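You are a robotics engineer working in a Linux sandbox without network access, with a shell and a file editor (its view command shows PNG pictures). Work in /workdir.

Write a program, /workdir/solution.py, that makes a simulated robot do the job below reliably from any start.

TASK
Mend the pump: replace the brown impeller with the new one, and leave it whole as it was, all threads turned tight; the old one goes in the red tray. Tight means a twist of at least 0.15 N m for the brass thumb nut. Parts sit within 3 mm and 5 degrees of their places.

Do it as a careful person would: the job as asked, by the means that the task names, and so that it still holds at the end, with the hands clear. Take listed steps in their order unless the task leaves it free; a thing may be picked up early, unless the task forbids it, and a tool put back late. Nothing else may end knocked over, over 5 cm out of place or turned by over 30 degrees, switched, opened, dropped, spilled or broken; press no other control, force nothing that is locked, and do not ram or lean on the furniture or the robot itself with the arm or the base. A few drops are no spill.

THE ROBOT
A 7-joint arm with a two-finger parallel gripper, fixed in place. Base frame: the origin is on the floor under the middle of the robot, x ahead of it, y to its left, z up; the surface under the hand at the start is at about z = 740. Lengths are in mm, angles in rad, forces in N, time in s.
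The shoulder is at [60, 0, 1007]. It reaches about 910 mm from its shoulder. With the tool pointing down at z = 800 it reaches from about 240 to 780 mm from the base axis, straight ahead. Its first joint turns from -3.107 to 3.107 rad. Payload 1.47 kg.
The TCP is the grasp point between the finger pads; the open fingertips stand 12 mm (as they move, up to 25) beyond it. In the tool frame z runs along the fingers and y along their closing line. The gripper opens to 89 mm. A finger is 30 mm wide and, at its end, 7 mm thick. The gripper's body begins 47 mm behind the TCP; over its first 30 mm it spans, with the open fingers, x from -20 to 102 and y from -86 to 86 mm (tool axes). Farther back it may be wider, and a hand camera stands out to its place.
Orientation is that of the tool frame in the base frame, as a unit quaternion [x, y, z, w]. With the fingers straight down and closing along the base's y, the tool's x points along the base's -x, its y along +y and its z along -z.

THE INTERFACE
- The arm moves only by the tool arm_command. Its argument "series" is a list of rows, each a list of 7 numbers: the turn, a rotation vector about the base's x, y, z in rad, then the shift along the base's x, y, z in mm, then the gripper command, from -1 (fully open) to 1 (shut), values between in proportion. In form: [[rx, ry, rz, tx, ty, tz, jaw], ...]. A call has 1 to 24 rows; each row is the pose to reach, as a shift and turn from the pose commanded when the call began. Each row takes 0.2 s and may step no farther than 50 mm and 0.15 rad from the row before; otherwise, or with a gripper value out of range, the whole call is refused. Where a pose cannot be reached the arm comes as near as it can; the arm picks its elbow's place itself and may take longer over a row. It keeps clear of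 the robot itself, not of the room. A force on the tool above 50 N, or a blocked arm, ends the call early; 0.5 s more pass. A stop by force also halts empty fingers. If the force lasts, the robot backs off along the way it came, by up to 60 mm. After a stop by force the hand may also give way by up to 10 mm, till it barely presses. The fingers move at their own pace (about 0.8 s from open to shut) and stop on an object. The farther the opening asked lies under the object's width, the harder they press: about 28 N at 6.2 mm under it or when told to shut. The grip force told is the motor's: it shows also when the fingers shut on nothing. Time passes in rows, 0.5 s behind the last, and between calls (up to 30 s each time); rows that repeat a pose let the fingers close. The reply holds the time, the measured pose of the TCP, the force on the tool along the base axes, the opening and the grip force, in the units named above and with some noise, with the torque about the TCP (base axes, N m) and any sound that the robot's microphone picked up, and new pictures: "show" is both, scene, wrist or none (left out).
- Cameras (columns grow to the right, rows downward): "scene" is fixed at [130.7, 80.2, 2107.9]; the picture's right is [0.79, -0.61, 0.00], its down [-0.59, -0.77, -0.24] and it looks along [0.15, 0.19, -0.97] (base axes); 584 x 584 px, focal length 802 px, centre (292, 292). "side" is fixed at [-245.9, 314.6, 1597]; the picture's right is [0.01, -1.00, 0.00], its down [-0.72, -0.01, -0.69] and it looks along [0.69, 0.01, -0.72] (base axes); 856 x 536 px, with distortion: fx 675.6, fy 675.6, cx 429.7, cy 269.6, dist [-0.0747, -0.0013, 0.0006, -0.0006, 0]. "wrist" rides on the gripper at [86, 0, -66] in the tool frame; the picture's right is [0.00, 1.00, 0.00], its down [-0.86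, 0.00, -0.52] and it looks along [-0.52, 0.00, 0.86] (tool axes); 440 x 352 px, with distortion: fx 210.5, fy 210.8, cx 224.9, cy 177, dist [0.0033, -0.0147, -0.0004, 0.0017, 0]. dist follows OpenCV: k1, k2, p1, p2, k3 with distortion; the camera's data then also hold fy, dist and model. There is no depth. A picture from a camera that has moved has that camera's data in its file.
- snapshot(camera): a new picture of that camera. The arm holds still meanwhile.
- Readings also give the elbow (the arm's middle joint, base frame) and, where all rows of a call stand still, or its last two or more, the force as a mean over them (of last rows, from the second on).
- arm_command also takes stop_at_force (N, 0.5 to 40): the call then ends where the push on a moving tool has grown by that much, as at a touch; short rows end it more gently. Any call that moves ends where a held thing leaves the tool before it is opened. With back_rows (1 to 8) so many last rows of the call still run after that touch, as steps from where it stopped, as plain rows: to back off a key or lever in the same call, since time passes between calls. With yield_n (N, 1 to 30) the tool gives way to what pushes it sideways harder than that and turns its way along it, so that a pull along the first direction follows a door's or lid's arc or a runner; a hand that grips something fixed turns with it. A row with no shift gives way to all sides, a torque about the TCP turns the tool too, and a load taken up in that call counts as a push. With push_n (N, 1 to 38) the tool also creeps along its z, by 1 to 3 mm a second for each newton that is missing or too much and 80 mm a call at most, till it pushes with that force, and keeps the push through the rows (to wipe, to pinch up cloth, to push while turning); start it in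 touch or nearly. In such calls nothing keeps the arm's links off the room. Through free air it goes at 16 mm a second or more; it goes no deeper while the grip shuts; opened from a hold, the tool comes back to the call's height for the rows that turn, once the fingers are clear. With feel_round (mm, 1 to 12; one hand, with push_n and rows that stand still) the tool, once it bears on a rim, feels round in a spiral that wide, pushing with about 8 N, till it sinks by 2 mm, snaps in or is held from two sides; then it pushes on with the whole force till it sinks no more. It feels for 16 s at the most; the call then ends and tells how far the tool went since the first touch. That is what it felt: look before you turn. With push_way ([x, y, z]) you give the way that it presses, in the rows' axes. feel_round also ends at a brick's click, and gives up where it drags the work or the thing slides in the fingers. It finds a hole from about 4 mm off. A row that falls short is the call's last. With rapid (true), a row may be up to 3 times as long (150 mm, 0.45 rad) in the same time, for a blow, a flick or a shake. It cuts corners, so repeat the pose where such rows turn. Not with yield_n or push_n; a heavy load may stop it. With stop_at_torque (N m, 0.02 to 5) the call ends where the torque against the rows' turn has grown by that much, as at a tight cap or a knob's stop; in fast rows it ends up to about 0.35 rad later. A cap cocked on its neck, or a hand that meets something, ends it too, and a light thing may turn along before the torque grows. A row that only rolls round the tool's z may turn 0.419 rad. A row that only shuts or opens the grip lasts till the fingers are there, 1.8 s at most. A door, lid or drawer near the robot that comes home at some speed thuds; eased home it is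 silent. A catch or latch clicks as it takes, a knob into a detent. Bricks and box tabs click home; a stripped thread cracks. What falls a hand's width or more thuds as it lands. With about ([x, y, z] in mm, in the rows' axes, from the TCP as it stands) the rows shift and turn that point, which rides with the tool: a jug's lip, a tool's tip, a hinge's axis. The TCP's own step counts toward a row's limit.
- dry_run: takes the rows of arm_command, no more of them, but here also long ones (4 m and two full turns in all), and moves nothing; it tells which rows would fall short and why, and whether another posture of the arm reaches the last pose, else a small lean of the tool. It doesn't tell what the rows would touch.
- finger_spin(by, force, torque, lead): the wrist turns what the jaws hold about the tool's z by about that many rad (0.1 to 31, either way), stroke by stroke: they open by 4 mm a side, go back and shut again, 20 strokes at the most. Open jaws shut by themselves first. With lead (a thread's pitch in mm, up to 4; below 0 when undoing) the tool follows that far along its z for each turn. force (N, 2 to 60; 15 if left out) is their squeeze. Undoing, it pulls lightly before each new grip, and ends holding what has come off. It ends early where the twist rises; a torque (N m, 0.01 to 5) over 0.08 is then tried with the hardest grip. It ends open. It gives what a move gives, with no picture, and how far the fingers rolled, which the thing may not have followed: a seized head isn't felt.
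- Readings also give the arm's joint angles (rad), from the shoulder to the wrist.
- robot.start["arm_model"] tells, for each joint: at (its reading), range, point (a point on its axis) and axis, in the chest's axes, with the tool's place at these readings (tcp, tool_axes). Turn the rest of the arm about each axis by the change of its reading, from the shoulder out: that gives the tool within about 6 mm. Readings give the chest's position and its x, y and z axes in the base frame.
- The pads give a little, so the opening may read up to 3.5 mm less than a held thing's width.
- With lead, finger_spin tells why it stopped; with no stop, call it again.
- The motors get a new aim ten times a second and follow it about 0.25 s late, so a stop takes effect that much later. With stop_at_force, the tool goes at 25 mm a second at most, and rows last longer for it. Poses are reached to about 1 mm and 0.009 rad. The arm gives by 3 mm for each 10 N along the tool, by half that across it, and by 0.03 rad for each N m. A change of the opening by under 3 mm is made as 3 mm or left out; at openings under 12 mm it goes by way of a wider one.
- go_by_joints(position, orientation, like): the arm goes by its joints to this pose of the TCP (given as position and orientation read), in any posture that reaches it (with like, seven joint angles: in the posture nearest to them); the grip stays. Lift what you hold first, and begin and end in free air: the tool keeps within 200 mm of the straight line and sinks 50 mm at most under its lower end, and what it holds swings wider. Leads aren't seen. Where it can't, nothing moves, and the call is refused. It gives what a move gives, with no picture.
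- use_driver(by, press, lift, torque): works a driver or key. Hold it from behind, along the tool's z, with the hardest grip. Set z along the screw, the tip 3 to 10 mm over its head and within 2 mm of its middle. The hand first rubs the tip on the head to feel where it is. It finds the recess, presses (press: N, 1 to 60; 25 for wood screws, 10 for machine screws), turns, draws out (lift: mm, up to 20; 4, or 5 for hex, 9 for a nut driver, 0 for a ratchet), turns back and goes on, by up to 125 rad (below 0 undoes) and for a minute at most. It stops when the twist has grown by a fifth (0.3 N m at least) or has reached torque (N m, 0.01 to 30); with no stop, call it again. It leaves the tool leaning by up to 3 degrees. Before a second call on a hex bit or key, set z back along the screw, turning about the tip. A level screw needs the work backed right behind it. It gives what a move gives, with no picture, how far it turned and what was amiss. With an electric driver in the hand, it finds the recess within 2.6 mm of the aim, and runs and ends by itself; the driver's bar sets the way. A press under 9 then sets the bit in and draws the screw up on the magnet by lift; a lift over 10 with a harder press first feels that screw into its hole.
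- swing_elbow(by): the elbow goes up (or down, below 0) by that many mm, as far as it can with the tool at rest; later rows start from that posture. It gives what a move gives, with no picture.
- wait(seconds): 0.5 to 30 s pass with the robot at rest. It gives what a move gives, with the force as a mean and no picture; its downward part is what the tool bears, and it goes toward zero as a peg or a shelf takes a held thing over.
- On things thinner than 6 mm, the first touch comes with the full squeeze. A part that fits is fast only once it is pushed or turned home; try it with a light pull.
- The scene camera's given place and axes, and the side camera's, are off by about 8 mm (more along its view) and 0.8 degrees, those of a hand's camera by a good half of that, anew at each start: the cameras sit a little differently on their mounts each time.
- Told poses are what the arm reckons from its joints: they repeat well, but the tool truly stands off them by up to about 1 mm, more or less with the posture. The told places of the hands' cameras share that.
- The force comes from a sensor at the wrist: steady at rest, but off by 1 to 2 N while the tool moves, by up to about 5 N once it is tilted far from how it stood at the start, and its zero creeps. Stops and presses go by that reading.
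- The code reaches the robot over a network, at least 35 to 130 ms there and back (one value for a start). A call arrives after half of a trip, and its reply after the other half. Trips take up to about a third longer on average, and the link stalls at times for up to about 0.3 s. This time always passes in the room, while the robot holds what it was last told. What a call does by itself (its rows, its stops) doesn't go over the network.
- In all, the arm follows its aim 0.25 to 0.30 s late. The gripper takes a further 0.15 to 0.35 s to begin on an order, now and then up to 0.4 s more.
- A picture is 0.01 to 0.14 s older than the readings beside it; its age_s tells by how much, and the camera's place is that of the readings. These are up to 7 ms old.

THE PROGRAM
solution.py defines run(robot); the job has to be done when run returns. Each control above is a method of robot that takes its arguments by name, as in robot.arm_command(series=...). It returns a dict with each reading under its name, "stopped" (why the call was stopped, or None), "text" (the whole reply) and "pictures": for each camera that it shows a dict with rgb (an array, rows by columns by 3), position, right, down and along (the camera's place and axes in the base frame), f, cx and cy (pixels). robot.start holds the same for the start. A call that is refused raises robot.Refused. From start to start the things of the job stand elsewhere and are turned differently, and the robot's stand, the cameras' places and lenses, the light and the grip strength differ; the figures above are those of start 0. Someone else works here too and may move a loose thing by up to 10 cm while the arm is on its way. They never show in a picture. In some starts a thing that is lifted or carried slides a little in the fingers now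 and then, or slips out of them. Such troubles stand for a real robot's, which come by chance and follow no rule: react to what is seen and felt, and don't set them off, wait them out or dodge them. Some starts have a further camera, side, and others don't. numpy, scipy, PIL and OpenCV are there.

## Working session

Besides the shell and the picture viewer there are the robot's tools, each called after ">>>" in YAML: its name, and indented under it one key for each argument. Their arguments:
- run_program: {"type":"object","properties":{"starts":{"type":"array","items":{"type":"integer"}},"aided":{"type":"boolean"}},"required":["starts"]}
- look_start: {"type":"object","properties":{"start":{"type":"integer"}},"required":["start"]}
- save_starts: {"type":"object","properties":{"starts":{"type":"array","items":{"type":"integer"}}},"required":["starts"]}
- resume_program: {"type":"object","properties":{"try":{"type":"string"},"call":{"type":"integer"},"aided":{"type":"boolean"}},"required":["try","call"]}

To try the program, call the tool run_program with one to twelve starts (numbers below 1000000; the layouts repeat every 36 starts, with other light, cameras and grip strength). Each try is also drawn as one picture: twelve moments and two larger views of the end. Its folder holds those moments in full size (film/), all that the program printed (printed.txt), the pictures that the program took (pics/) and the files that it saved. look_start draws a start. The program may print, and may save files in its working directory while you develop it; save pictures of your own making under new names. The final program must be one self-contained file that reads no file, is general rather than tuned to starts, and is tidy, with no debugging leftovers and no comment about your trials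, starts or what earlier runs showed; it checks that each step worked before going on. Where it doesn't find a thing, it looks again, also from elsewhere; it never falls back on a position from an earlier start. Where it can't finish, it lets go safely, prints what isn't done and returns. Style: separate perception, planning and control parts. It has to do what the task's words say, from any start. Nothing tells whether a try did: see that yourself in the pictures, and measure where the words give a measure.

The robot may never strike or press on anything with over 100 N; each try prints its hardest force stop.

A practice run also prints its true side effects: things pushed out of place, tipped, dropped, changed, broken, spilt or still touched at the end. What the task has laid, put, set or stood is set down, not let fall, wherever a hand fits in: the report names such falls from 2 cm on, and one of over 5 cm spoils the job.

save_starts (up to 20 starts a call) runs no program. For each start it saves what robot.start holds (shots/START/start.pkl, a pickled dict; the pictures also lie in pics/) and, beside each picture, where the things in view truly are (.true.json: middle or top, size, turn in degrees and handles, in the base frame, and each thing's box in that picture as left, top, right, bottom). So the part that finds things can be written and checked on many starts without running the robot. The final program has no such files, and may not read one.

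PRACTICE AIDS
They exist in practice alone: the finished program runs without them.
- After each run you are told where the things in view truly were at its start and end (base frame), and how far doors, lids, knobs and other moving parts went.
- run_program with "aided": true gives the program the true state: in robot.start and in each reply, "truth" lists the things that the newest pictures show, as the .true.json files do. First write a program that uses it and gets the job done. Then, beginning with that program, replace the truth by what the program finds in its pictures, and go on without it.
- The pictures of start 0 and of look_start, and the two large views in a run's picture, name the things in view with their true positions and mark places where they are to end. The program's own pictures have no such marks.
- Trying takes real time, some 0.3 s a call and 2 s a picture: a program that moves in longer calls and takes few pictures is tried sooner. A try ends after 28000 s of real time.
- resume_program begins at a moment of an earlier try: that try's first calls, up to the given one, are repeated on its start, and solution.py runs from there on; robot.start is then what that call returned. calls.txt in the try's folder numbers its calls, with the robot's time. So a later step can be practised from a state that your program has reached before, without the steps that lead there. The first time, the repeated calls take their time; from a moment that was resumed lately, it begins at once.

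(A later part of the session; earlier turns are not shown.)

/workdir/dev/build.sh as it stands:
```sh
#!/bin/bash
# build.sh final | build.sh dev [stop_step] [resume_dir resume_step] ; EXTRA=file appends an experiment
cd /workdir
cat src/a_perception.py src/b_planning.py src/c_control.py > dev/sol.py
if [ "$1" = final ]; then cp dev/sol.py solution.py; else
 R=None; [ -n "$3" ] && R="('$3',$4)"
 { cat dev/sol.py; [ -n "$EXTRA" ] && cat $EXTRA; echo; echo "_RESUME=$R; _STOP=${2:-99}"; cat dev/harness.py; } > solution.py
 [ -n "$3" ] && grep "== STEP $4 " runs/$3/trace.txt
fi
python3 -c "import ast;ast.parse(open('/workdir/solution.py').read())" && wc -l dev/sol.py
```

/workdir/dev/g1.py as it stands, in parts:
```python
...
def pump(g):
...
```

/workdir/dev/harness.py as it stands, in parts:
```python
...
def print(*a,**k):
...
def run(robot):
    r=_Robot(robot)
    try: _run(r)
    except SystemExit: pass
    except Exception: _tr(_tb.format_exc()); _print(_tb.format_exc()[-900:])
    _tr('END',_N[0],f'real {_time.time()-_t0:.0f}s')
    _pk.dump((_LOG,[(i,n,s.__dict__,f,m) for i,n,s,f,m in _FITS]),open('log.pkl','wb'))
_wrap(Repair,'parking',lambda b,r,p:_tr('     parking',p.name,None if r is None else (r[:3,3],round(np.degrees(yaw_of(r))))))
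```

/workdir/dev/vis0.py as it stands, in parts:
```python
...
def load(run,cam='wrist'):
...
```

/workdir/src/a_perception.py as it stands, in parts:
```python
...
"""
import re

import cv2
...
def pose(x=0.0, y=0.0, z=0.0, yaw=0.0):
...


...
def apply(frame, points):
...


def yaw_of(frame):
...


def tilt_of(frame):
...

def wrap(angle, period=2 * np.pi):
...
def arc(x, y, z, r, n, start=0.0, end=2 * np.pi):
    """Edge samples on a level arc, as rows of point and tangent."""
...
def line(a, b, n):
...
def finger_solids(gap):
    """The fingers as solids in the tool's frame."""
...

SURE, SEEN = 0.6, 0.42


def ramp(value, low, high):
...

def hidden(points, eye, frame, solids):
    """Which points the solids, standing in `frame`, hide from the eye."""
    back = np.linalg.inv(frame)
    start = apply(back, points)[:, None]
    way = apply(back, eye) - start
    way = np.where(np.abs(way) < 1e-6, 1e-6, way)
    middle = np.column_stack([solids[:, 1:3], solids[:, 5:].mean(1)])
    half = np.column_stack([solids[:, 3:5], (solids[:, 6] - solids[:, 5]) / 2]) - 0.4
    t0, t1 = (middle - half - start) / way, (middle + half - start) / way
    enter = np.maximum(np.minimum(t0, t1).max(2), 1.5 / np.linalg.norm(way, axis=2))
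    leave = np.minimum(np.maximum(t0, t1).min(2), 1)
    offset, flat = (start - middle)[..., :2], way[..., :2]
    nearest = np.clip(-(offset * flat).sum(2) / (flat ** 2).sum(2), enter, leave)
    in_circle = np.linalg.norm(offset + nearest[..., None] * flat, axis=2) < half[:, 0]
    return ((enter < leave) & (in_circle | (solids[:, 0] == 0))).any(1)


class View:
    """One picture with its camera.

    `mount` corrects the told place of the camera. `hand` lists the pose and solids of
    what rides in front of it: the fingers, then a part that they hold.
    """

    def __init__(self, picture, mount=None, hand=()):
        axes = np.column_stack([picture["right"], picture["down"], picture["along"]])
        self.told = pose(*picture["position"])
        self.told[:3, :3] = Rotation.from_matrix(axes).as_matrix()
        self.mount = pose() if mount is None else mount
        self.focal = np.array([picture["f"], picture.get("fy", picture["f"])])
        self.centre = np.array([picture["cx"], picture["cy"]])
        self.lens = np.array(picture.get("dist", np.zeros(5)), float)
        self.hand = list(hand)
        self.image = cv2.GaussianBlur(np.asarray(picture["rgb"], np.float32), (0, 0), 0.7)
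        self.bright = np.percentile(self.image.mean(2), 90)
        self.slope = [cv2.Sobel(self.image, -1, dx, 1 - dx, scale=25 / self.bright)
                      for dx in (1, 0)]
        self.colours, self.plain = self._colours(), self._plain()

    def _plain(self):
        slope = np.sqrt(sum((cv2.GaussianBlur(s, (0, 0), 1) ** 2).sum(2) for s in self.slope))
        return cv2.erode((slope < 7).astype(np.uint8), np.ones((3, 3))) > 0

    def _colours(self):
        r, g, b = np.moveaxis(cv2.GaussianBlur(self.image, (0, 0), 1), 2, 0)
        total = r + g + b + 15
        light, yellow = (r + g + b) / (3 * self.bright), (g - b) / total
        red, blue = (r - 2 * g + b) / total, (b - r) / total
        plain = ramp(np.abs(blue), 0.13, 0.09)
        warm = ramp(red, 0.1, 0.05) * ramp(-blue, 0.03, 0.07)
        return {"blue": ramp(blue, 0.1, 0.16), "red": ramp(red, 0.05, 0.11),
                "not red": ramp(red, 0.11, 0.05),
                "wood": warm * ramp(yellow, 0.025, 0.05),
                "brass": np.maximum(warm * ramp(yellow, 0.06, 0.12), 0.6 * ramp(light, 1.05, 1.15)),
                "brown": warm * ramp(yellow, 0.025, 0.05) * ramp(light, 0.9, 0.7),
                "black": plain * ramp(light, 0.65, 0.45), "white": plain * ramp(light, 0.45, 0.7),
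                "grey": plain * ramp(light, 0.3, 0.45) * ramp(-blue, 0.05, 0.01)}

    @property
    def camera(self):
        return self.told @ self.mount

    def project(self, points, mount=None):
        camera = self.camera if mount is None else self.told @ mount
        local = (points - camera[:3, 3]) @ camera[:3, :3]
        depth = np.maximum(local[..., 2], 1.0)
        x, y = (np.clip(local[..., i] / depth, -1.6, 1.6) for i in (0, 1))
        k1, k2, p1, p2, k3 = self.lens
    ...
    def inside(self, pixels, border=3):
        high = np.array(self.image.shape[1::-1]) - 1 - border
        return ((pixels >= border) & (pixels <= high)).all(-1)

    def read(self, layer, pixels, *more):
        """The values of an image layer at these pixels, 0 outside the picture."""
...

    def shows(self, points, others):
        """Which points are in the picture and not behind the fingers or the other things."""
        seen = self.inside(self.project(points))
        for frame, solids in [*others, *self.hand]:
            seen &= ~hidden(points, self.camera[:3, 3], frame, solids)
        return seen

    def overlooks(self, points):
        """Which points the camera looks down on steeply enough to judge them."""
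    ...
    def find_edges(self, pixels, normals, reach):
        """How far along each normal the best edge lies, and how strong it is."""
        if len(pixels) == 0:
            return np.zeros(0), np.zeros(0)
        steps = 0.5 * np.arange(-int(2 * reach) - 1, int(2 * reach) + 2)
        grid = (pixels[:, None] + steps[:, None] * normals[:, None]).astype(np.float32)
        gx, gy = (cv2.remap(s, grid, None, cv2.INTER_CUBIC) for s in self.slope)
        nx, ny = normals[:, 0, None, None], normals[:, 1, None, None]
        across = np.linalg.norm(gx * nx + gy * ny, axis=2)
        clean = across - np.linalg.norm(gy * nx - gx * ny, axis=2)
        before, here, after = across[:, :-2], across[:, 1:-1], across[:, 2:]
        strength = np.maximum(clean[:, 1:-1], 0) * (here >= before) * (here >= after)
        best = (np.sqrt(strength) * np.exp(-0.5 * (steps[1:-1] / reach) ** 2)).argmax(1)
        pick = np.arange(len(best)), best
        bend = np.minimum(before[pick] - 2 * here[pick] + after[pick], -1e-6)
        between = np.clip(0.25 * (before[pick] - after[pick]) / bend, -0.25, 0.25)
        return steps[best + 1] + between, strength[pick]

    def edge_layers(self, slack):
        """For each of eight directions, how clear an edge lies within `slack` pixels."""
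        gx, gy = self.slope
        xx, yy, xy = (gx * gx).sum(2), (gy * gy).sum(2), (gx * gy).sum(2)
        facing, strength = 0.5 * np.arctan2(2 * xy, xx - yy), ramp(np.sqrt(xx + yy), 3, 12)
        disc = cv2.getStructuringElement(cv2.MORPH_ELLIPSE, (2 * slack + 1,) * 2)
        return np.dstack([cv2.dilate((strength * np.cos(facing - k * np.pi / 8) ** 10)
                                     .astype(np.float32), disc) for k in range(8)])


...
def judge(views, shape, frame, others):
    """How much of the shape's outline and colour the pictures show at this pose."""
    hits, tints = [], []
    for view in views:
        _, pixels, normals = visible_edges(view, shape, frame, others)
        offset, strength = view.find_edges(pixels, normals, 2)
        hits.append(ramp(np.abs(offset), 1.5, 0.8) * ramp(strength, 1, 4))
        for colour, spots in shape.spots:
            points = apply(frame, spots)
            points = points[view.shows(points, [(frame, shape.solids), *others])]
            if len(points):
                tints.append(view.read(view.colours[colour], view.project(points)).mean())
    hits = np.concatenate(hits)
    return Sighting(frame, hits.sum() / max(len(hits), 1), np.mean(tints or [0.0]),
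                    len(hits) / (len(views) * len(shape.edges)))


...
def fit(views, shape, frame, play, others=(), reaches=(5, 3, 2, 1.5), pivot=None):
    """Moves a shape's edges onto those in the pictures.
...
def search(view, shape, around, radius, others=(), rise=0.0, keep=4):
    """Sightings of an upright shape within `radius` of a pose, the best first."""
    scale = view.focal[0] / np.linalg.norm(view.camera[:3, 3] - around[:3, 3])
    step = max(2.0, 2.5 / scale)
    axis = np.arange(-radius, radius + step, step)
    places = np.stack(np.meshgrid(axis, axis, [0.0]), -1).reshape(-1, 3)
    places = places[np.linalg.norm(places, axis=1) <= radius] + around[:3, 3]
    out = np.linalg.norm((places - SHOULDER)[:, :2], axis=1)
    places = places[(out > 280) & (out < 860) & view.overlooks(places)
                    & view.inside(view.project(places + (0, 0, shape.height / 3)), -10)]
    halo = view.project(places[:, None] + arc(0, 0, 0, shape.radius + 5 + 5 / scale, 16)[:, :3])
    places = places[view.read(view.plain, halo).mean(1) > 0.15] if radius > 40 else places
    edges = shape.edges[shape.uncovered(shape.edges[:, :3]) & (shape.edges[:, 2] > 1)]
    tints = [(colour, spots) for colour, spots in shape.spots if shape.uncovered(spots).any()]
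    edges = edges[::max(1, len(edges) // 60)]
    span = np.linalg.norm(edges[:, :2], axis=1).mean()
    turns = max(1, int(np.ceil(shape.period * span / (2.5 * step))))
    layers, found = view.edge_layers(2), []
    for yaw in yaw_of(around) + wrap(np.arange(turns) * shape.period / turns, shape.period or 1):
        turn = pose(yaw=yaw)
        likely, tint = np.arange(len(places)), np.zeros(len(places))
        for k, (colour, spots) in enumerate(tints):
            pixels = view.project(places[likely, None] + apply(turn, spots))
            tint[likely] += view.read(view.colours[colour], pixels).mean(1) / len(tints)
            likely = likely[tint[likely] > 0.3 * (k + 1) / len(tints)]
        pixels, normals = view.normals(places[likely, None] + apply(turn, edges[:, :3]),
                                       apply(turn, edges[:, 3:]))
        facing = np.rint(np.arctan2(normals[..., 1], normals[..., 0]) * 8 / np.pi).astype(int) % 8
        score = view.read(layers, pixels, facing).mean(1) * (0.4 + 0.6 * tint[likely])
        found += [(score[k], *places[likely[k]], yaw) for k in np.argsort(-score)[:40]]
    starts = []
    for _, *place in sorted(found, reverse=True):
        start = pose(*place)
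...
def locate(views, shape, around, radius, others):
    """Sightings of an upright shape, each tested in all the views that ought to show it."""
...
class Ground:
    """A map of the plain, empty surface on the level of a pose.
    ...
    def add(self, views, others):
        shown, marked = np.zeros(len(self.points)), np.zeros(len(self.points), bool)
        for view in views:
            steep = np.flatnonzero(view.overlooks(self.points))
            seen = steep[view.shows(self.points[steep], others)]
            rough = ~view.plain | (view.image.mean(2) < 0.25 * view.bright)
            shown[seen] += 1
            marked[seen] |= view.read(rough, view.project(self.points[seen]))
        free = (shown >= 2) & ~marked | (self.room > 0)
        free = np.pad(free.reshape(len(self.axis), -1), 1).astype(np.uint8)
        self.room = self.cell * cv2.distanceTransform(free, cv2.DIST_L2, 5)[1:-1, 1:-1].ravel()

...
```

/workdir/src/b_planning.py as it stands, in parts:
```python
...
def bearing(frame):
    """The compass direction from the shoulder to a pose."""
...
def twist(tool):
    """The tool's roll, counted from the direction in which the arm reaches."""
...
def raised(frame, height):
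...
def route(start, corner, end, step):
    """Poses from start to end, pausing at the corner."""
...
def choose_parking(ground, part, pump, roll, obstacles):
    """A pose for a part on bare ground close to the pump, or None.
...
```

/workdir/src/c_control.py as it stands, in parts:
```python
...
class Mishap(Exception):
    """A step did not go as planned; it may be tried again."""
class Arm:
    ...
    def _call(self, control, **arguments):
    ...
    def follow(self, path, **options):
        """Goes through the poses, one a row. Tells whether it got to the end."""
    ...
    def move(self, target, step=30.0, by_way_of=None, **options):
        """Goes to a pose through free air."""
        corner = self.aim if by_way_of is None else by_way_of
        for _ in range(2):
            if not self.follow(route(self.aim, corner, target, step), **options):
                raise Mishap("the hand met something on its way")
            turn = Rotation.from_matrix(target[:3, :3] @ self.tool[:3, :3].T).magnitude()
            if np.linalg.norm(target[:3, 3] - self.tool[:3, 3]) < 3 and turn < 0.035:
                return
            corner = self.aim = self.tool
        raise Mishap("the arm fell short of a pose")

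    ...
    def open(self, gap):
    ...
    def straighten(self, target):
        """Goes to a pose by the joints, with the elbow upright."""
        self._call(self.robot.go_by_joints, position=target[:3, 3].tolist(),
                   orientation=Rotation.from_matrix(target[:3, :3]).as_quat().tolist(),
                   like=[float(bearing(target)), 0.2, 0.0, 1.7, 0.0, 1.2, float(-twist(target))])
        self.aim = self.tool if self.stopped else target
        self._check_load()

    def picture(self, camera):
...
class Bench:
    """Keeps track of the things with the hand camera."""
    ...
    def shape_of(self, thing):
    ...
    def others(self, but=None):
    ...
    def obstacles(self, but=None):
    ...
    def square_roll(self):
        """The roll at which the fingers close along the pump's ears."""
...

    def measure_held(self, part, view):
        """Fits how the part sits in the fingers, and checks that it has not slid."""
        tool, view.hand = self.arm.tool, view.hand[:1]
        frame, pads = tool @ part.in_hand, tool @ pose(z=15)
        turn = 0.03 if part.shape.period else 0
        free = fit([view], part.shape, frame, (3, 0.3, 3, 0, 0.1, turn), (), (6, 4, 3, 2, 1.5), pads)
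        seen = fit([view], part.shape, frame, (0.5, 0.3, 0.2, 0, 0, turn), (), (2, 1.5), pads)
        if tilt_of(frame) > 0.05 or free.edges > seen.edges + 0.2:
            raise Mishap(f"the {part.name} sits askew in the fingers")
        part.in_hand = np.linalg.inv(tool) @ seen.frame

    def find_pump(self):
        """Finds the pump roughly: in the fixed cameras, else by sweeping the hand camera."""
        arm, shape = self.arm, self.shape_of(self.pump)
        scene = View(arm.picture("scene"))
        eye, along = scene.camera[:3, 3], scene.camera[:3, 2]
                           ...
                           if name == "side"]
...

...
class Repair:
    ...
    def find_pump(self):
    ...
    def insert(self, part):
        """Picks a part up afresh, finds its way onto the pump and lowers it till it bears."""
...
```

```bash
cd /workdir && python3 - <<'E'
p=open('src/a_perception.py').read()
p=p.replace("""        self.image = cv2.GaussianBlur(np.asarray(picture["rgb"], np.float32), (0, 0), 0.7)
        self.bright = np.percentile(self.image.mean(2), 90)
        self.slope = [cv2.Sobel(self.image, -1, dx, 1 - dx, scale=25 / self.bright)
                      for dx in (1, 0)]
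        self.colours, self.plain = self._colours(), self._plain()
""","""        image = cv2.GaussianBlur(np.asarray(picture["rgb"], np.float32), (0, 0), 0.7)
        bright = np.percentile(image.mean(2), 90)
        self.slope = [cv2.Sobel(image, -1, dx, 1 - dx, scale=25 / bright) for dx in (1, 0)]
        self.colours = {name: layer.astype(np.float16)
                        for name, layer in colour_layers(image, bright).items()}
        self.plain, self.dark = self._plain(), image.mean(2) < 0.25 * bright
""")
i=p.index("    def _colours(self):"); j=p.index("    @property\n    def camera")
body=p[i:j]; p=p[:i]+p[j:]
body='\n'.join(l[4:] for l in body.split('\n')).replace("def _colours(self):",'def colour_layers(image, bright):\n    """For each named colour, how well each pixel matches it (0 to 1)."""').replace("self.image","image").replace("self.bright","bright")
p=p.replace("class View:",body+"\nclass View:")
p=p.replace("np.array(self.image.shape[1::-1])","np.array(self.plain.shape[::-1])")
p=p.replace("""        seen = self.inside(self.project(points))
        for frame, solids in [*others, *self.hand]:
            seen &= ~hidden(points, self.camera[:3, 3], frame, solids)
""","""        seen = self.inside(self.project(points))
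        for frame, solids in [*others, *self.hand]:
            seen[seen] = ~hidden(points[seen], self.camera[:3, 3], frame, solids)
""")
p=p.replace("""            steep = np.flatnonzero(view.overlooks(self.points))
            seen = steep[view.shows(self.points[steep], others)]
            rough = ~view.plain | (view.image.mean(2) < 0.25 * view.bright)
            shown[seen] += 1
            marked[seen] |= view.read(rough, view.project(self.points[seen]))
""","""            for steep in batches(np.flatnonzero(view.overlooks(self.points))):
                seen = steep[view.shows(self.points[steep], others)]
                shown[seen] += 1
                marked[seen] |= view.read(~view.plain | view.dark, view.project(self.points[seen]))
""")
p=p.replace("def hidden(points, eye",'''def batches(rows, size=2000):
    return np.array_split(rows, len(rows) // size + 1)


def hidden(points, eye''')
p=p.replace("""    halo = view.project(places[:, None] + arc(0, 0, 0, shape.radius + 5 + 5 / scale, 16)[:, :3])
    places = places[view.read(view.plain, halo).mean(1) > 0.15] if radius > 40 else places
""","""    if radius > 40:
        halo = arc(0, 0, 0, shape.radius + 5 + 5 / scale, 16)[:, :3]
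        places = places[sum(view.read(view.plain, view.project(places + h)) for h in halo) > 2]
""")
p=p.replace("""    for yaw in yaw_of(around) + wrap(np.arange(turns) * shape.period / turns, shape.period or 1):
        turn = pose(yaw=yaw)
        likely, tint = np.arange(len(places)), np.zeros(len(places))
""","""    yaws = yaw_of(around) + wrap(np.arange(turns) * shape.period / turns, shape.period or 1)
    for yaw, likely in itertools.product(yaws, batches(np.arange(len(places)), 4000)):
        turn, tint = pose(yaw=yaw), np.zeros(len(places))
""")
p=p.replace("import re\n","import itertools\nimport re\n")
open('src/a_perception.py','w').write(p)

c=open('src/c_control.py').read()
c=c.replace("""        for _ in range(2):
            if not self.follow(route(self.aim, corner, target, step), **options):
                raise Mishap("the hand met something on its way")
            turn = Rotation.from_matrix(target[:3, :3] @ self.tool[:3, :3].T).magnitude()
            if np.linalg.norm(target[:3, 3] - self.tool[:3, 3]) < 3 and turn < 0.035:
""","""        for slack in (3, 3, 4, 8):
            if not self.follow(route(self.aim, corner, target, step), **options):
                raise Mishap("the hand met something on its way")
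            turn = Rotation.from_matrix(target[:3, :3] @ self.tool[:3, :3].T).magnitude()
            if np.linalg.norm(target[:3, 3] - self.tool[:3, 3]) < slack and turn < 0.012 * slack:
""")
c=c.replace('''        """Goes to a pose by the joints, with the elbow upright."""
        self._call(self.robot.go_by_joints, position=target[:3, 3].tolist(),
                   orientation=Rotation.from_matrix(target[:3, :3]).as_quat().tolist(),
                   like=[float(bearing(target)), 0.2, 0.0, 1.7, 0.0, 1.2, float(-twist(target))])
        self.aim''','''        """Goes to a pose by the joints, with the elbow upright; failing that, in a line."""
        try:
            self._call(self.robot.go_by_joints, position=target[:3, 3].tolist(),
                       orientation=Rotation.from_matrix(target[:3, :3]).as_quat().tolist(),
                       like=[float(bearing(target)), 0.2, 0, 1.7, 0, 1.2, float(-twist(target))])
        except Mishap:
            self.move(target)
        self.aim''')
i=c.index("    def measure_held("); j=c.index("    def find_pump(")
c=c[:i]+'''    def measure_held(self, part, view):
        """Fits how the part sits in the fingers, where it may have slid."""
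        tool, view.hand = self.arm.tool, view.hand[:1]
        frame, pads = tool @ part.in_hand, tool @ pose(z=15)
        turn = 1.0 if part.shape.period else 0.0
        seen = fit([view], part.shape, frame, (0.5, 0.3, 0.2, 0, 0, 0.02 * turn), (), (2, 1.5), pads)
        slid = fit([view], part.shape, frame, (2, 0.3, 2, 0, 0, 0.08 * turn), (),
                   (8, 6, 4, 3, 2, 1.5), pads)
        seen = slid if slid.edges > seen.edges + 0.1 else seen
        if tilt_of(frame) > 0.05 or seen.edges < SEEN:
            raise Mishap(f"the {part.name} sits askew in the fingers")
        part.in_hand = np.linalg.inv(tool) @ seen.frame

'''+c[j:]
open('src/c_control.py','w').write(c)
h=open('dev/harness.py').read()
h=h.replace("""f'real {_time.time()-_t0:.0f}s')
    _pk""","""f'real {_time.time()-_t0:.0f}s',__import__('resource').getrusage(0).ru_maxrss//1024,'MB')
    _pk""")
open('dev/harness.py','w').write(h)
E
dev/build.sh dev; cat > dev/t9.py <<'E'
import sys,pickle,time,resource; sys.path.insert(0,'dev'); import sol as S, numpy as np
print(resource.getrusage(0).ru_maxrss//1024)
st=pickle.load(open('shots/3/start.pkl','rb')); scene=S.View(st['pictures']['scene'])
eye, along = scene.camera[:3, 3], scene.camera[:3, 2]
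middle = S.pose(*(eye + along * (743 - eye[2]) / along[2]))
class A: pass
b=S.Bench(A()); t=time.time(); f=S.search(scene,b.shape_of(b.pump),middle,700,rise=15); print(f[0].score,f[0].frame[:3,3],time.time()-t,resource.getrusage(0).ru_maxrss//1024)
L,F=pickle.load(open('runs/022_start4/log.pkl','rb')); n,a,bb,c,ts=pickle.load(open('runs/022_start4/ck2.pkl','rb'))
V=[]
for n,w,o in L[:16]:
    if 'wrist' in o['pictures']:
        T=S.pose(*o['position']); T[:3,:3]=S.Rotation.from_quat(o['orientation']).as_matrix(); V.append(S.View(o['pictures']['wrist'],c['mount'],[(T,S.finger_solids(o['finger_gap']))]))
print(len(V),resource.getrusage(0).ru_maxrss//1024); b.pump.frame=ts[0]['frame']; lev=S.raised(b.pump.frame,-3)
t=time.time(); g=S.Ground(lev); g.add(V[-6:],b.others()); print(time.time()-t,resource.getrusage(0).ru_maxrss//1024)
for sh in (S.NEW_IMPELLER,S.RED_TRAY):
    t=time.time(); f=S.locate(V,sh,lev,520,b.others()); print([(round(x.score,2),x.frame[:3,3].round()) for x in f[:3]],time.time()-t,resource.getrusage(0).ru_maxrss//1024)
t=time.time(); print(S.choose_parking(g,b.cover,b.pump.frame,b.square_roll(),b.obstacles())[:3,3],time.time()-t)
E
python3 dev/t9.py
```

```text
1368 dev/sol.py
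77
0.7985762244315437 [359.35260798 495.0741859  745.20832869] 2.4839913845062256 132
14 227
0.5480525493621826 227
[(np.float64(0.8), array([401., 377., 744.])), (np.float64(0.44), array([461.,  78., 743.])), (np.float64(0.43), array([409., 127., 743.]))] 13.723232746124268 310
[(np.float64(0.68), array([517., 475., 740.])), (np.float64(0.55), array([519., 484., 743.])), (np.float64(0.53), array([510., 469., 743.]))] 12.560451030731201 310
[597.37988651 333.30231206 742.8       ] 0.25966525077819824
```

```bash
cd /workdir && python3 - <<'E'
p=open('src/a_perception.py').read()
p=p.replace("""        self.slope = [cv2.Sobel(image, -1, dx, 1 - dx, scale=25 / bright) for dx in (1, 0)]
        self.colours = {name: layer.astype(np.float16)
                        for name, layer in colour_layers(image, bright).items()}
        self.plain, self.dark = self._plain(), image.mean(2) < 0.25 * bright
""","""        slope = [cv2.Sobel(image, -1, dx, 1 - dx, scale=25 / bright) for dx in (1, 0)]
        rough = np.sqrt(sum((cv2.GaussianBlur(s, (0, 0), 1) ** 2).sum(2) for s in slope))
        self.plain = cv2.erode((rough < 7).astype(np.uint8), np.ones((3, 3))) > 0
        self.dark = image.mean(2) < 0.25 * bright
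        self.slope = [np.rint(SLOPE_UNIT * s).astype(np.int16) for s in slope]
        self.colours = {name: (255 * layer).astype(np.uint8)
                        for name, layer in colour_layers(image, bright).items()}
""")
i=p.index("    def _plain(self):"); j=p.index("    @property\n    def camera"); p=p[:i]+p[j:]
p=p.replace("SURE, SEEN = 0.6, 0.42\n","SURE, SEEN = 0.6, 0.42\nSLOPE_UNIT = np.float32(20)\n")
p=p.replace("cv2.remap(s, grid, None, cv2.INTER_CUBIC) for s","cv2.remap(s, grid, None, cv2.INTER_CUBIC) / SLOPE_UNIT for s")
p=p.replace("        gx, gy = self.slope\n","        gx, gy = (s / SLOPE_UNIT for s in self.slope)\n")
p=p.replace('''    def shows(self, points, others):''','''    def tint(self, colour, points):
        """How well the picture matches a colour at these points (0 to 1)."""
        return self.read(self.colours[colour], self.project(points)) / 255

    def shows(self, points, others):''')
p=p.replace("tints.append(view.read(view.colours[colour], view.project(points)).mean())","tints.append(view.tint(colour, points).mean())")
p=p.replace("""            pixels = view.project(places[likely, None] + apply(turn, spots))
            tint[likely] += view.read(view.colours[colour], pixels).mean(1) / len(tints)
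""","""            points = places[likely, None] + apply(turn, spots)
            tint[likely] += view.tint(colour, points).mean(1) / len(tints)
""")
p=p.replace("batches(np.arange(len(places)), 4000)","batches(np.arange(len(places)))").replace("size=2000","size=1500")
open('src/a_perception.py','w').write(p)
E
dev/build.sh dev; python3 dev/t9.py
```

```text
1372 dev/sol.py
77
0.7985330414089875 [359.35188818 495.0738892  745.2111136 ] 1.9423348903656006 133
14 185
0.48351240158081055 185
[(np.float64(0.8), array([401., 377., 744.])), (np.float64(0.44), array([461.,  78., 743.]))] 11.418394565582275 210
[(np.float64(0.68), array([517., 475., 740.])), (np.float64(0.55), array([519., 484., 743.])), (np.float64(0.53), array([510., 469., 743.]))] 10.433040857315063 210
[597.37988651 333.30231206 742.8       ] 0.2523012161254883
```

>>> run_program:
  starts: [13,14,15,16,17,18,19,20,21,22]
  aided: true

```text
start 13: the program ran to its end; ended at 1135 s after 291 calls; force stops 0; side effects: none; picture: runs/023_start13/film.png
truly, at the start (base frame, mm): grey pump cover middle [392.0, 534.0, 878.0], turned -45.0 degrees; new impeller middle [445.0, 384.0, 761.0], turned 118.0 degrees; brass thumb nut middle [353.0, 573.0, 878.0], turned -45.0 degrees; brass thumb nut middle [432.0, 494.0, 878.0], turned -45.0 degrees; black strainer middle [392.0, 534.0, 887.0], turned -45.0 degrees; pump scrap top [562.0, 449.0, 750.0], turned -45.0 degrees
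truly, at the end (base frame, mm): grey pump cover middle [395.0, 537.0, 878.0], turned 135.0 degrees; new impeller middle [395.0, 536.0, 866.0], turned 135.0 degrees; brass thumb nut middle [355.0, 576.0, 878.0], turned 116.0 degrees; brass thumb nut middle [434.0, 497.0, 878.0], turned 115.0 degrees; black strainer middle [395.0, 537.0, 887.0], turned -44.0 degrees; brown impeller middle [562.0, 447.0, 765.0], turned -45.0 degrees; pump scrap top [563.0, 450.0, 750.0], turned -45.0 degrees; red tray middle [563.0, 450.0, 755.0], turned -45.0 degrees; blue cooler pump middle [401.0, 543.0, 814.0], turned -45.0 degrees; grey tray middle [421.0, 506.0, 747.0], turned -45.0 degrees; pump leaflet middle [632.0, 735.0, 873.0], turned -51.0 degrees

start 14: the program ran to its end; ended at 1546 s after 489 calls; force stops 0; side effects: none; picture: runs/023_start14/film.png
truly, at the start (base frame, mm): grey pump cover middle [392.0, 605.0, 878.0], turned -45.0 degrees; new impeller middle [503.0, 426.0, 761.0], turned 121.0 degrees; brass thumb nut middle [353.0, 644.0, 878.0], turned -45.0 degrees; brass thumb nut middle [432.0, 565.0, 878.0], turned -45.0 degrees; black strainer middle [392.0, 605.0, 887.0], turned -45.0 degrees; pump scrap top [562.0, 520.0, 750.0], turned -45.0 degrees
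truly, at the end (base frame, mm): grey pump cover middle [384.0, 591.0, 878.0], turned -44.0 degrees; new impeller middle [384.0, 590.0, 866.0], turned -167.0 degrees; brass thumb nut middle [345.0, 630.0, 878.0], turned 115.0 degrees; brass thumb nut middle [423.0, 550.0, 878.0], turned 113.0 degrees; black strainer middle [120.0, 665.0, 756.0], turned 162.0 degrees; brown impeller middle [561.0, 505.0, 765.0], turned -44.0 degrees; pump scrap top [562.0, 520.0, 750.0], turned -45.0 degrees; blue cooler pump middle [391.0, 597.0, 814.0], turned -45.0 degrees; grey tray middle [421.0, 576.0, 747.0], turned -45.0 degrees; red tray middle [562.0, 520.0, 755.0], turned -45.0 degrees; pump leaflet middle [634.0, 782.0, 873.0], turned -51.0 degrees
While trying to take off the strainer: the part slipped out of the fingers.
While trying to press on the new impeller: the new impeller is not where it was.
While trying to put on the cover: the cover sits askew in the fingers.
While trying to screw on the first nut: the part slipped out of the fingers.
While trying to screw on the first nut: the part slipped out of the fingers.
While trying to screw on the first nut: the fingers closed to 13.7 mm, not on the part.
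While trying to screw on the first nut: a thumb nut does not run down its thread.
While trying to screw on the first nut: the part slipped out of the fingers.
While trying to screw on the first nut: the fingers closed to 12.9 mm, not on the part.
While trying to screw on the first nut: the fingers closed to 12.9 mm, not on the part.
Not done: screw on the first nut; put the pump back in its place; press on the strainer; see that the brown impeller is in the red tray

start 15: the program ran to its end; ended at 1204 s after 309 calls; force stops 0; side effects: none; picture: runs/023_start15/film.png
truly, at the start (base frame, mm): grey pump cover middle [428.0, 569.0, 878.0], turned -45.0 degrees; new impeller middle [545.0, 371.0, 761.0], turned 77.0 degrees; brass thumb nut middle [388.0, 609.0, 878.0], turned -45.0 degrees; brass thumb nut middle [467.0, 530.0, 878.0], turned -45.0 degrees; black strainer middle [428.0, 569.0, 887.0], turned -45.0 degrees; pump scrap top [598.0, 484.0, 750.0], turned -45.0 degrees
truly, at the end (base frame, mm): grey pump cover middle [430.0, 573.0, 878.0], turned -45.0 degrees; new impeller middle [430.0, 572.0, 866.0], turned 74.0 degrees; brass thumb nut middle [390.0, 612.0, 878.0], turned -63.0 degrees; brass thumb nut middle [469.0, 533.0, 878.0], turned 121.0 degrees; black strainer middle [430.0, 573.0, 887.0], turned -45.0 degrees; brown impeller middle [592.0, 481.0, 765.0], turned -46.0 degrees; pump scrap top [598.0, 485.0, 750.0], turned -45.0 degrees; red tray middle [598.0, 485.0, 755.0], turned -45.0 degrees; blue cooler pump middle [436.0, 579.0, 814.0], turned -45.0 degrees; grey tray middle [457.0, 542.0, 747.0], turned -45.0 degrees; pump leaflet middle [672.0, 731.0, 873.0], turned -53.0 degrees

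start 16: the program ran to its end; ended at 1139 s after 288 calls; force stops 0; side effects: none; picture: runs/023_start16/film.png
truly, at the start (base frame, mm): grey pump cover middle [392.0, 534.0, 878.0], turned -45.0 degrees; new impeller middle [433.0, 344.0, 761.0], turned -118.0 degrees; brass thumb nut middle [353.0, 573.0, 878.0], turned -45.0 degrees; brass thumb nut middle [432.0, 494.0, 878.0], turned -45.0 degrees; black strainer middle [392.0, 534.0, 887.0], turned -45.0 degrees; pump scrap top [562.0, 449.0, 750.0], turned -45.0 degrees
truly, at the end (base frame, mm): grey pump cover middle [391.0, 538.0, 878.0], turned -45.0 degrees; new impeller middle [391.0, 537.0, 866.0], turned -106.0 degrees; brass thumb nut middle [352.0, 577.0, 878.0], turned 117.0 degrees; brass thumb nut middle [431.0, 497.0, 878.0], turned 115.0 degrees; black strainer middle [391.0, 538.0, 887.0], turned -45.0 degrees; brown impeller middle [562.0, 451.0, 765.0], turned -44.0 degrees; pump scrap top [562.0, 449.0, 750.0], turned -45.0 degrees; red tray middle [562.0, 449.0, 755.0], turned -45.0 degrees; blue cooler pump middle [398.0, 543.0, 814.0], turned -45.0 degrees; grey tray middle [421.0, 506.0, 747.0], turned -45.0 degrees; pump leaflet middle [601.0, 713.0, 873.0], turned -43.0 degrees

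start 17: the program ran to its end; ended at 1132 s after 286 calls; force stops 0; side effects: none; picture: runs/023_start17/film.png
truly, at the start (base frame, mm): grey pump cover middle [392.0, 534.0, 878.0], turned -45.0 degrees; new impeller middle [503.0, 365.0, 761.0], turned -25.0 degrees; brass thumb nut middle [353.0, 573.0, 878.0], turned -45.0 degrees; brass thumb nut middle [432.0, 494.0, 878.0], turned -45.0 degrees; black strainer middle [392.0, 534.0, 887.0], turned -45.0 degrees; pump scrap top [562.0, 449.0, 750.0], turned -45.0 degrees; blue cooler pump middle [399.0, 540.0, 814.0], turned -45.0 degrees; grey tray middle [421.0, 506.0, 747.0], turned -45.0 degrees
truly, at the end (base frame, mm): grey pump cover middle [392.0, 535.0, 878.0], turned -46.0 degrees; new impeller middle [392.0, 535.0, 866.0], turned -46.0 degrees; brass thumb nut middle [353.0, 575.0, 878.0], turned 115.0 degrees; brass thumb nut middle [431.0, 496.0, 878.0], turned 118.0 degrees; black strainer middle [392.0, 535.0, 887.0], turned -45.0 degrees; brown impeller middle [561.0, 446.0, 765.0], turned -44.0 degrees; pump scrap top [562.0, 449.0, 750.0], turned -45.0 degrees; red tray middle [562.0, 449.0, 755.0], turned -45.0 degrees; blue cooler pump middle [399.0, 542.0, 814.0], turned -45.0 degrees; grey tray middle [421.0, 506.0, 747.0], turned -45.0 degrees; pump leaflet middle [624.0, 724.0, 873.0], turned -40.0 degrees

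start 18: the program ran to its end; ended at 1187 s after 288 calls; force stops 0; side effects: none; picture: runs/023_start18/film.png
truly, at the start (base frame, mm): grey pump cover middle [251.0, 605.0, 878.0], turned -45.0 degrees; new impeller middle [360.0, 405.0, 761.0], turned 91.0 degrees; brass thumb nut middle [211.0, 644.0, 878.0], turned -45.0 degrees; brass thumb nut middle [291.0, 565.0, 878.0], turned -45.0 degrees; black strainer middle [251.0, 605.0, 887.0], turned -45.0 degrees; pump scrap top [421.0, 520.0, 750.0], turned -45.0 degrees
truly, at the end (base frame, mm): grey pump cover middle [251.0, 608.0, 878.0], turned -45.0 degrees; new impeller middle [252.0, 608.0, 866.0], turned 72.0 degrees; brass thumb nut middle [212.0, 648.0, 878.0], turned 110.0 degrees; brass thumb nut middle [291.0, 568.0, 878.0], turned 104.0 degrees; black strainer middle [251.0, 608.0, 887.0], turned -45.0 degrees; brown impeller middle [420.0, 521.0, 765.0], turned -45.0 degrees; pump scrap top [421.0, 521.0, 750.0], turned -45.0 degrees; red tray middle [421.0, 521.0, 755.0], turned -45.0 degrees; blue cooler pump middle [258.0, 615.0, 814.0], turned -45.0 degrees; grey tray middle [280.0, 577.0, 747.0], turned -45.0 degrees; pump leaflet middle [513.0, 791.0, 873.0], turned -44.0 degrees

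start 19: the program ran to its end; ended at 1211 s after 320 calls; force stops 0; side effects: none; picture: runs/023_start19/film.png
truly, at the start (base frame, mm): grey pump cover middle [357.0, 499.0, 878.0], turned -45.0 degrees; new impeller middle [478.0, 327.0, 761.0], turned -124.0 degrees; brass thumb nut middle [317.0, 538.0, 878.0], turned -45.0 degrees; brass thumb nut middle [397.0, 459.0, 878.0], turned -45.0 degrees; black strainer middle [357.0, 499.0, 887.0], turned -45.0 degrees; pump scrap top [527.0, 414.0, 750.0], turned -45.0 degrees
truly, at the end (base frame, mm): grey pump cover middle [358.0, 501.0, 878.0], turned -45.0 degrees; new impeller middle [358.0, 501.0, 866.0], turned -106.0 degrees; brass thumb nut middle [319.0, 541.0, 878.0], turned 124.0 degrees; brass thumb nut middle [398.0, 461.0, 878.0], turned 117.0 degrees; black strainer middle [358.0, 501.0, 887.0], turned -45.0 degrees; brown impeller middle [527.0, 412.0, 765.0], turned -45.0 degrees; pump scrap top [527.0, 414.0, 750.0], turned -45.0 degrees; red tray middle [527.0, 414.0, 755.0], turned -45.0 degrees; blue cooler pump middle [365.0, 508.0, 814.0], turned -45.0 degrees; grey tray middle [386.0, 471.0, 747.0], turned -45.0 degrees; pump leaflet middle [593.0, 708.0, 873.0], turned -48.0 degrees
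While trying to screw on the second nut: the fingers closed to 10.8 mm, not on the part.

start 20: the program ran to its end; ended at 1532 s after 477 calls; force stops 0; side effects: none; picture: runs/023_start20/film.png
truly, at the start (base frame, mm): grey pump cover middle [428.0, 569.0, 878.0], turned -45.0 degrees; new impeller middle [552.0, 389.0, 761.0], turned -156.0 degrees; brass thumb nut middle [388.0, 609.0, 878.0], turned -45.0 degrees; brass thumb nut middle [467.0, 530.0, 878.0], turned -45.0 degrees; black strainer middle [428.0, 569.0, 887.0], turned -45.0 degrees; pump scrap top [598.0, 484.0, 750.0], turned -45.0 degrees
truly, at the end (base frame, mm): 
While trying to take off the strainer: the part slipped out of the fingers.
While trying to press on the strainer: the strainer is not where it was.
While trying to press on the strainer: the strainer did not find its way.
While trying to press on the strainer: the strainer did not find its way.
While trying to press on the strainer: the strainer did not find its way.
While trying to press on the strainer: the strainer did not find its way.
While trying to press on the strainer: the strainer did not find its way.
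While trying to press on the strainer: the part slipped out of the fingers.
Not done: press on the strainer; see that the brown impeller is in the red tray

start 21: the program ran to its end; ended at 1181 s after 314 calls; force stops 0; side effects: none; picture: runs/023_start21/film.png
truly, at the start (base frame, mm): grey pump cover middle [286.0, 569.0, 878.0], turned -45.0 degrees; new impeller middle [353.0, 433.0, 761.0], turned -109.0 degrees; brass thumb nut middle [247.0, 609.0, 878.0], turned -45.0 degrees; brass thumb nut middle [326.0, 530.0, 878.0], turned -45.0 degrees; black strainer middle [286.0, 569.0, 887.0], turned -45.0 degrees; pump scrap top [456.0, 484.0, 750.0], turned -45.0 degrees; red tray middle [456.0, 484.0, 755.0], turned -45.0 degrees; blue cooler pump middle [293.0, 576.0, 814.0], turned -45.0 degrees; grey tray middle [315.0, 541.0, 747.0], turned -45.0 degrees
truly, at the end (base frame, mm): grey pump cover middle [285.0, 575.0, 878.0], turned 134.0 degrees; new impeller middle [286.0, 574.0, 866.0], turned -107.0 degrees; brass thumb nut middle [246.0, 613.0, 878.0], turned 117.0 degrees; brass thumb nut middle [325.0, 534.0, 878.0], turned 115.0 degrees; black strainer middle [285.0, 575.0, 887.0], turned -45.0 degrees; brown impeller middle [455.0, 483.0, 765.0], turned -44.0 degrees; pump scrap top [456.0, 485.0, 750.0], turned -45.0 degrees; red tray middle [456.0, 485.0, 755.0], turned -45.0 degrees; blue cooler pump middle [292.0, 580.0, 814.0], turned -45.0 degrees; grey tray middle [315.0, 542.0, 747.0], turned -45.0 degrees; pump leaflet middle [522.0, 755.0, 873.0], turned -49.0 degrees
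While trying to put on the cover: the cover is not where it was.

start 22: the program ran to its end; ended at 1163 s after 287 calls; force stops 0; side effects: none; picture: runs/023_start22/film.png
truly, at the start (base frame, mm): grey pump cover middle [286.0, 569.0, 878.0], turned -45.0 degrees; new impeller middle [395.0, 358.0, 761.0], turned -76.0 degrees; brass thumb nut middle [247.0, 609.0, 878.0], turned -45.0 degrees; brass thumb nut middle [326.0, 530.0, 878.0], turned -45.0 degrees; black strainer middle [286.0, 569.0, 887.0], turned -45.0 degrees; pump scrap top [456.0, 484.0, 750.0], turned -45.0 degrees; blue cooler pump middle [293.0, 576.0, 814.0], turned -45.0 degrees; grey tray middle [315.0, 541.0, 747.0], turned -45.0 degrees
truly, at the end (base frame, mm): grey pump cover middle [288.0, 570.0, 878.0], turned -45.0 degrees; new impeller middle [288.0, 570.0, 866.0], turned -105.0 degrees; brass thumb nut middle [249.0, 610.0, 878.0], turned 120.0 degrees; brass thumb nut middle [328.0, 530.0, 878.0], turned 116.0 degrees; black strainer middle [288.0, 570.0, 887.0], turned -45.0 degrees; brown impeller middle [457.0, 483.0, 765.0], turned -45.0 degrees; pump scrap top [457.0, 485.0, 750.0], turned -45.0 degrees; red tray middle [457.0, 485.0, 755.0], turned -45.0 degrees; blue cooler pump middle [295.0, 577.0, 814.0], turned -45.0 degrees; grey tray middle [315.0, 542.0, 747.0], turned -45.0 degrees; pump leaflet middle [504.0, 757.0, 873.0], turned -41.0 degrees
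```

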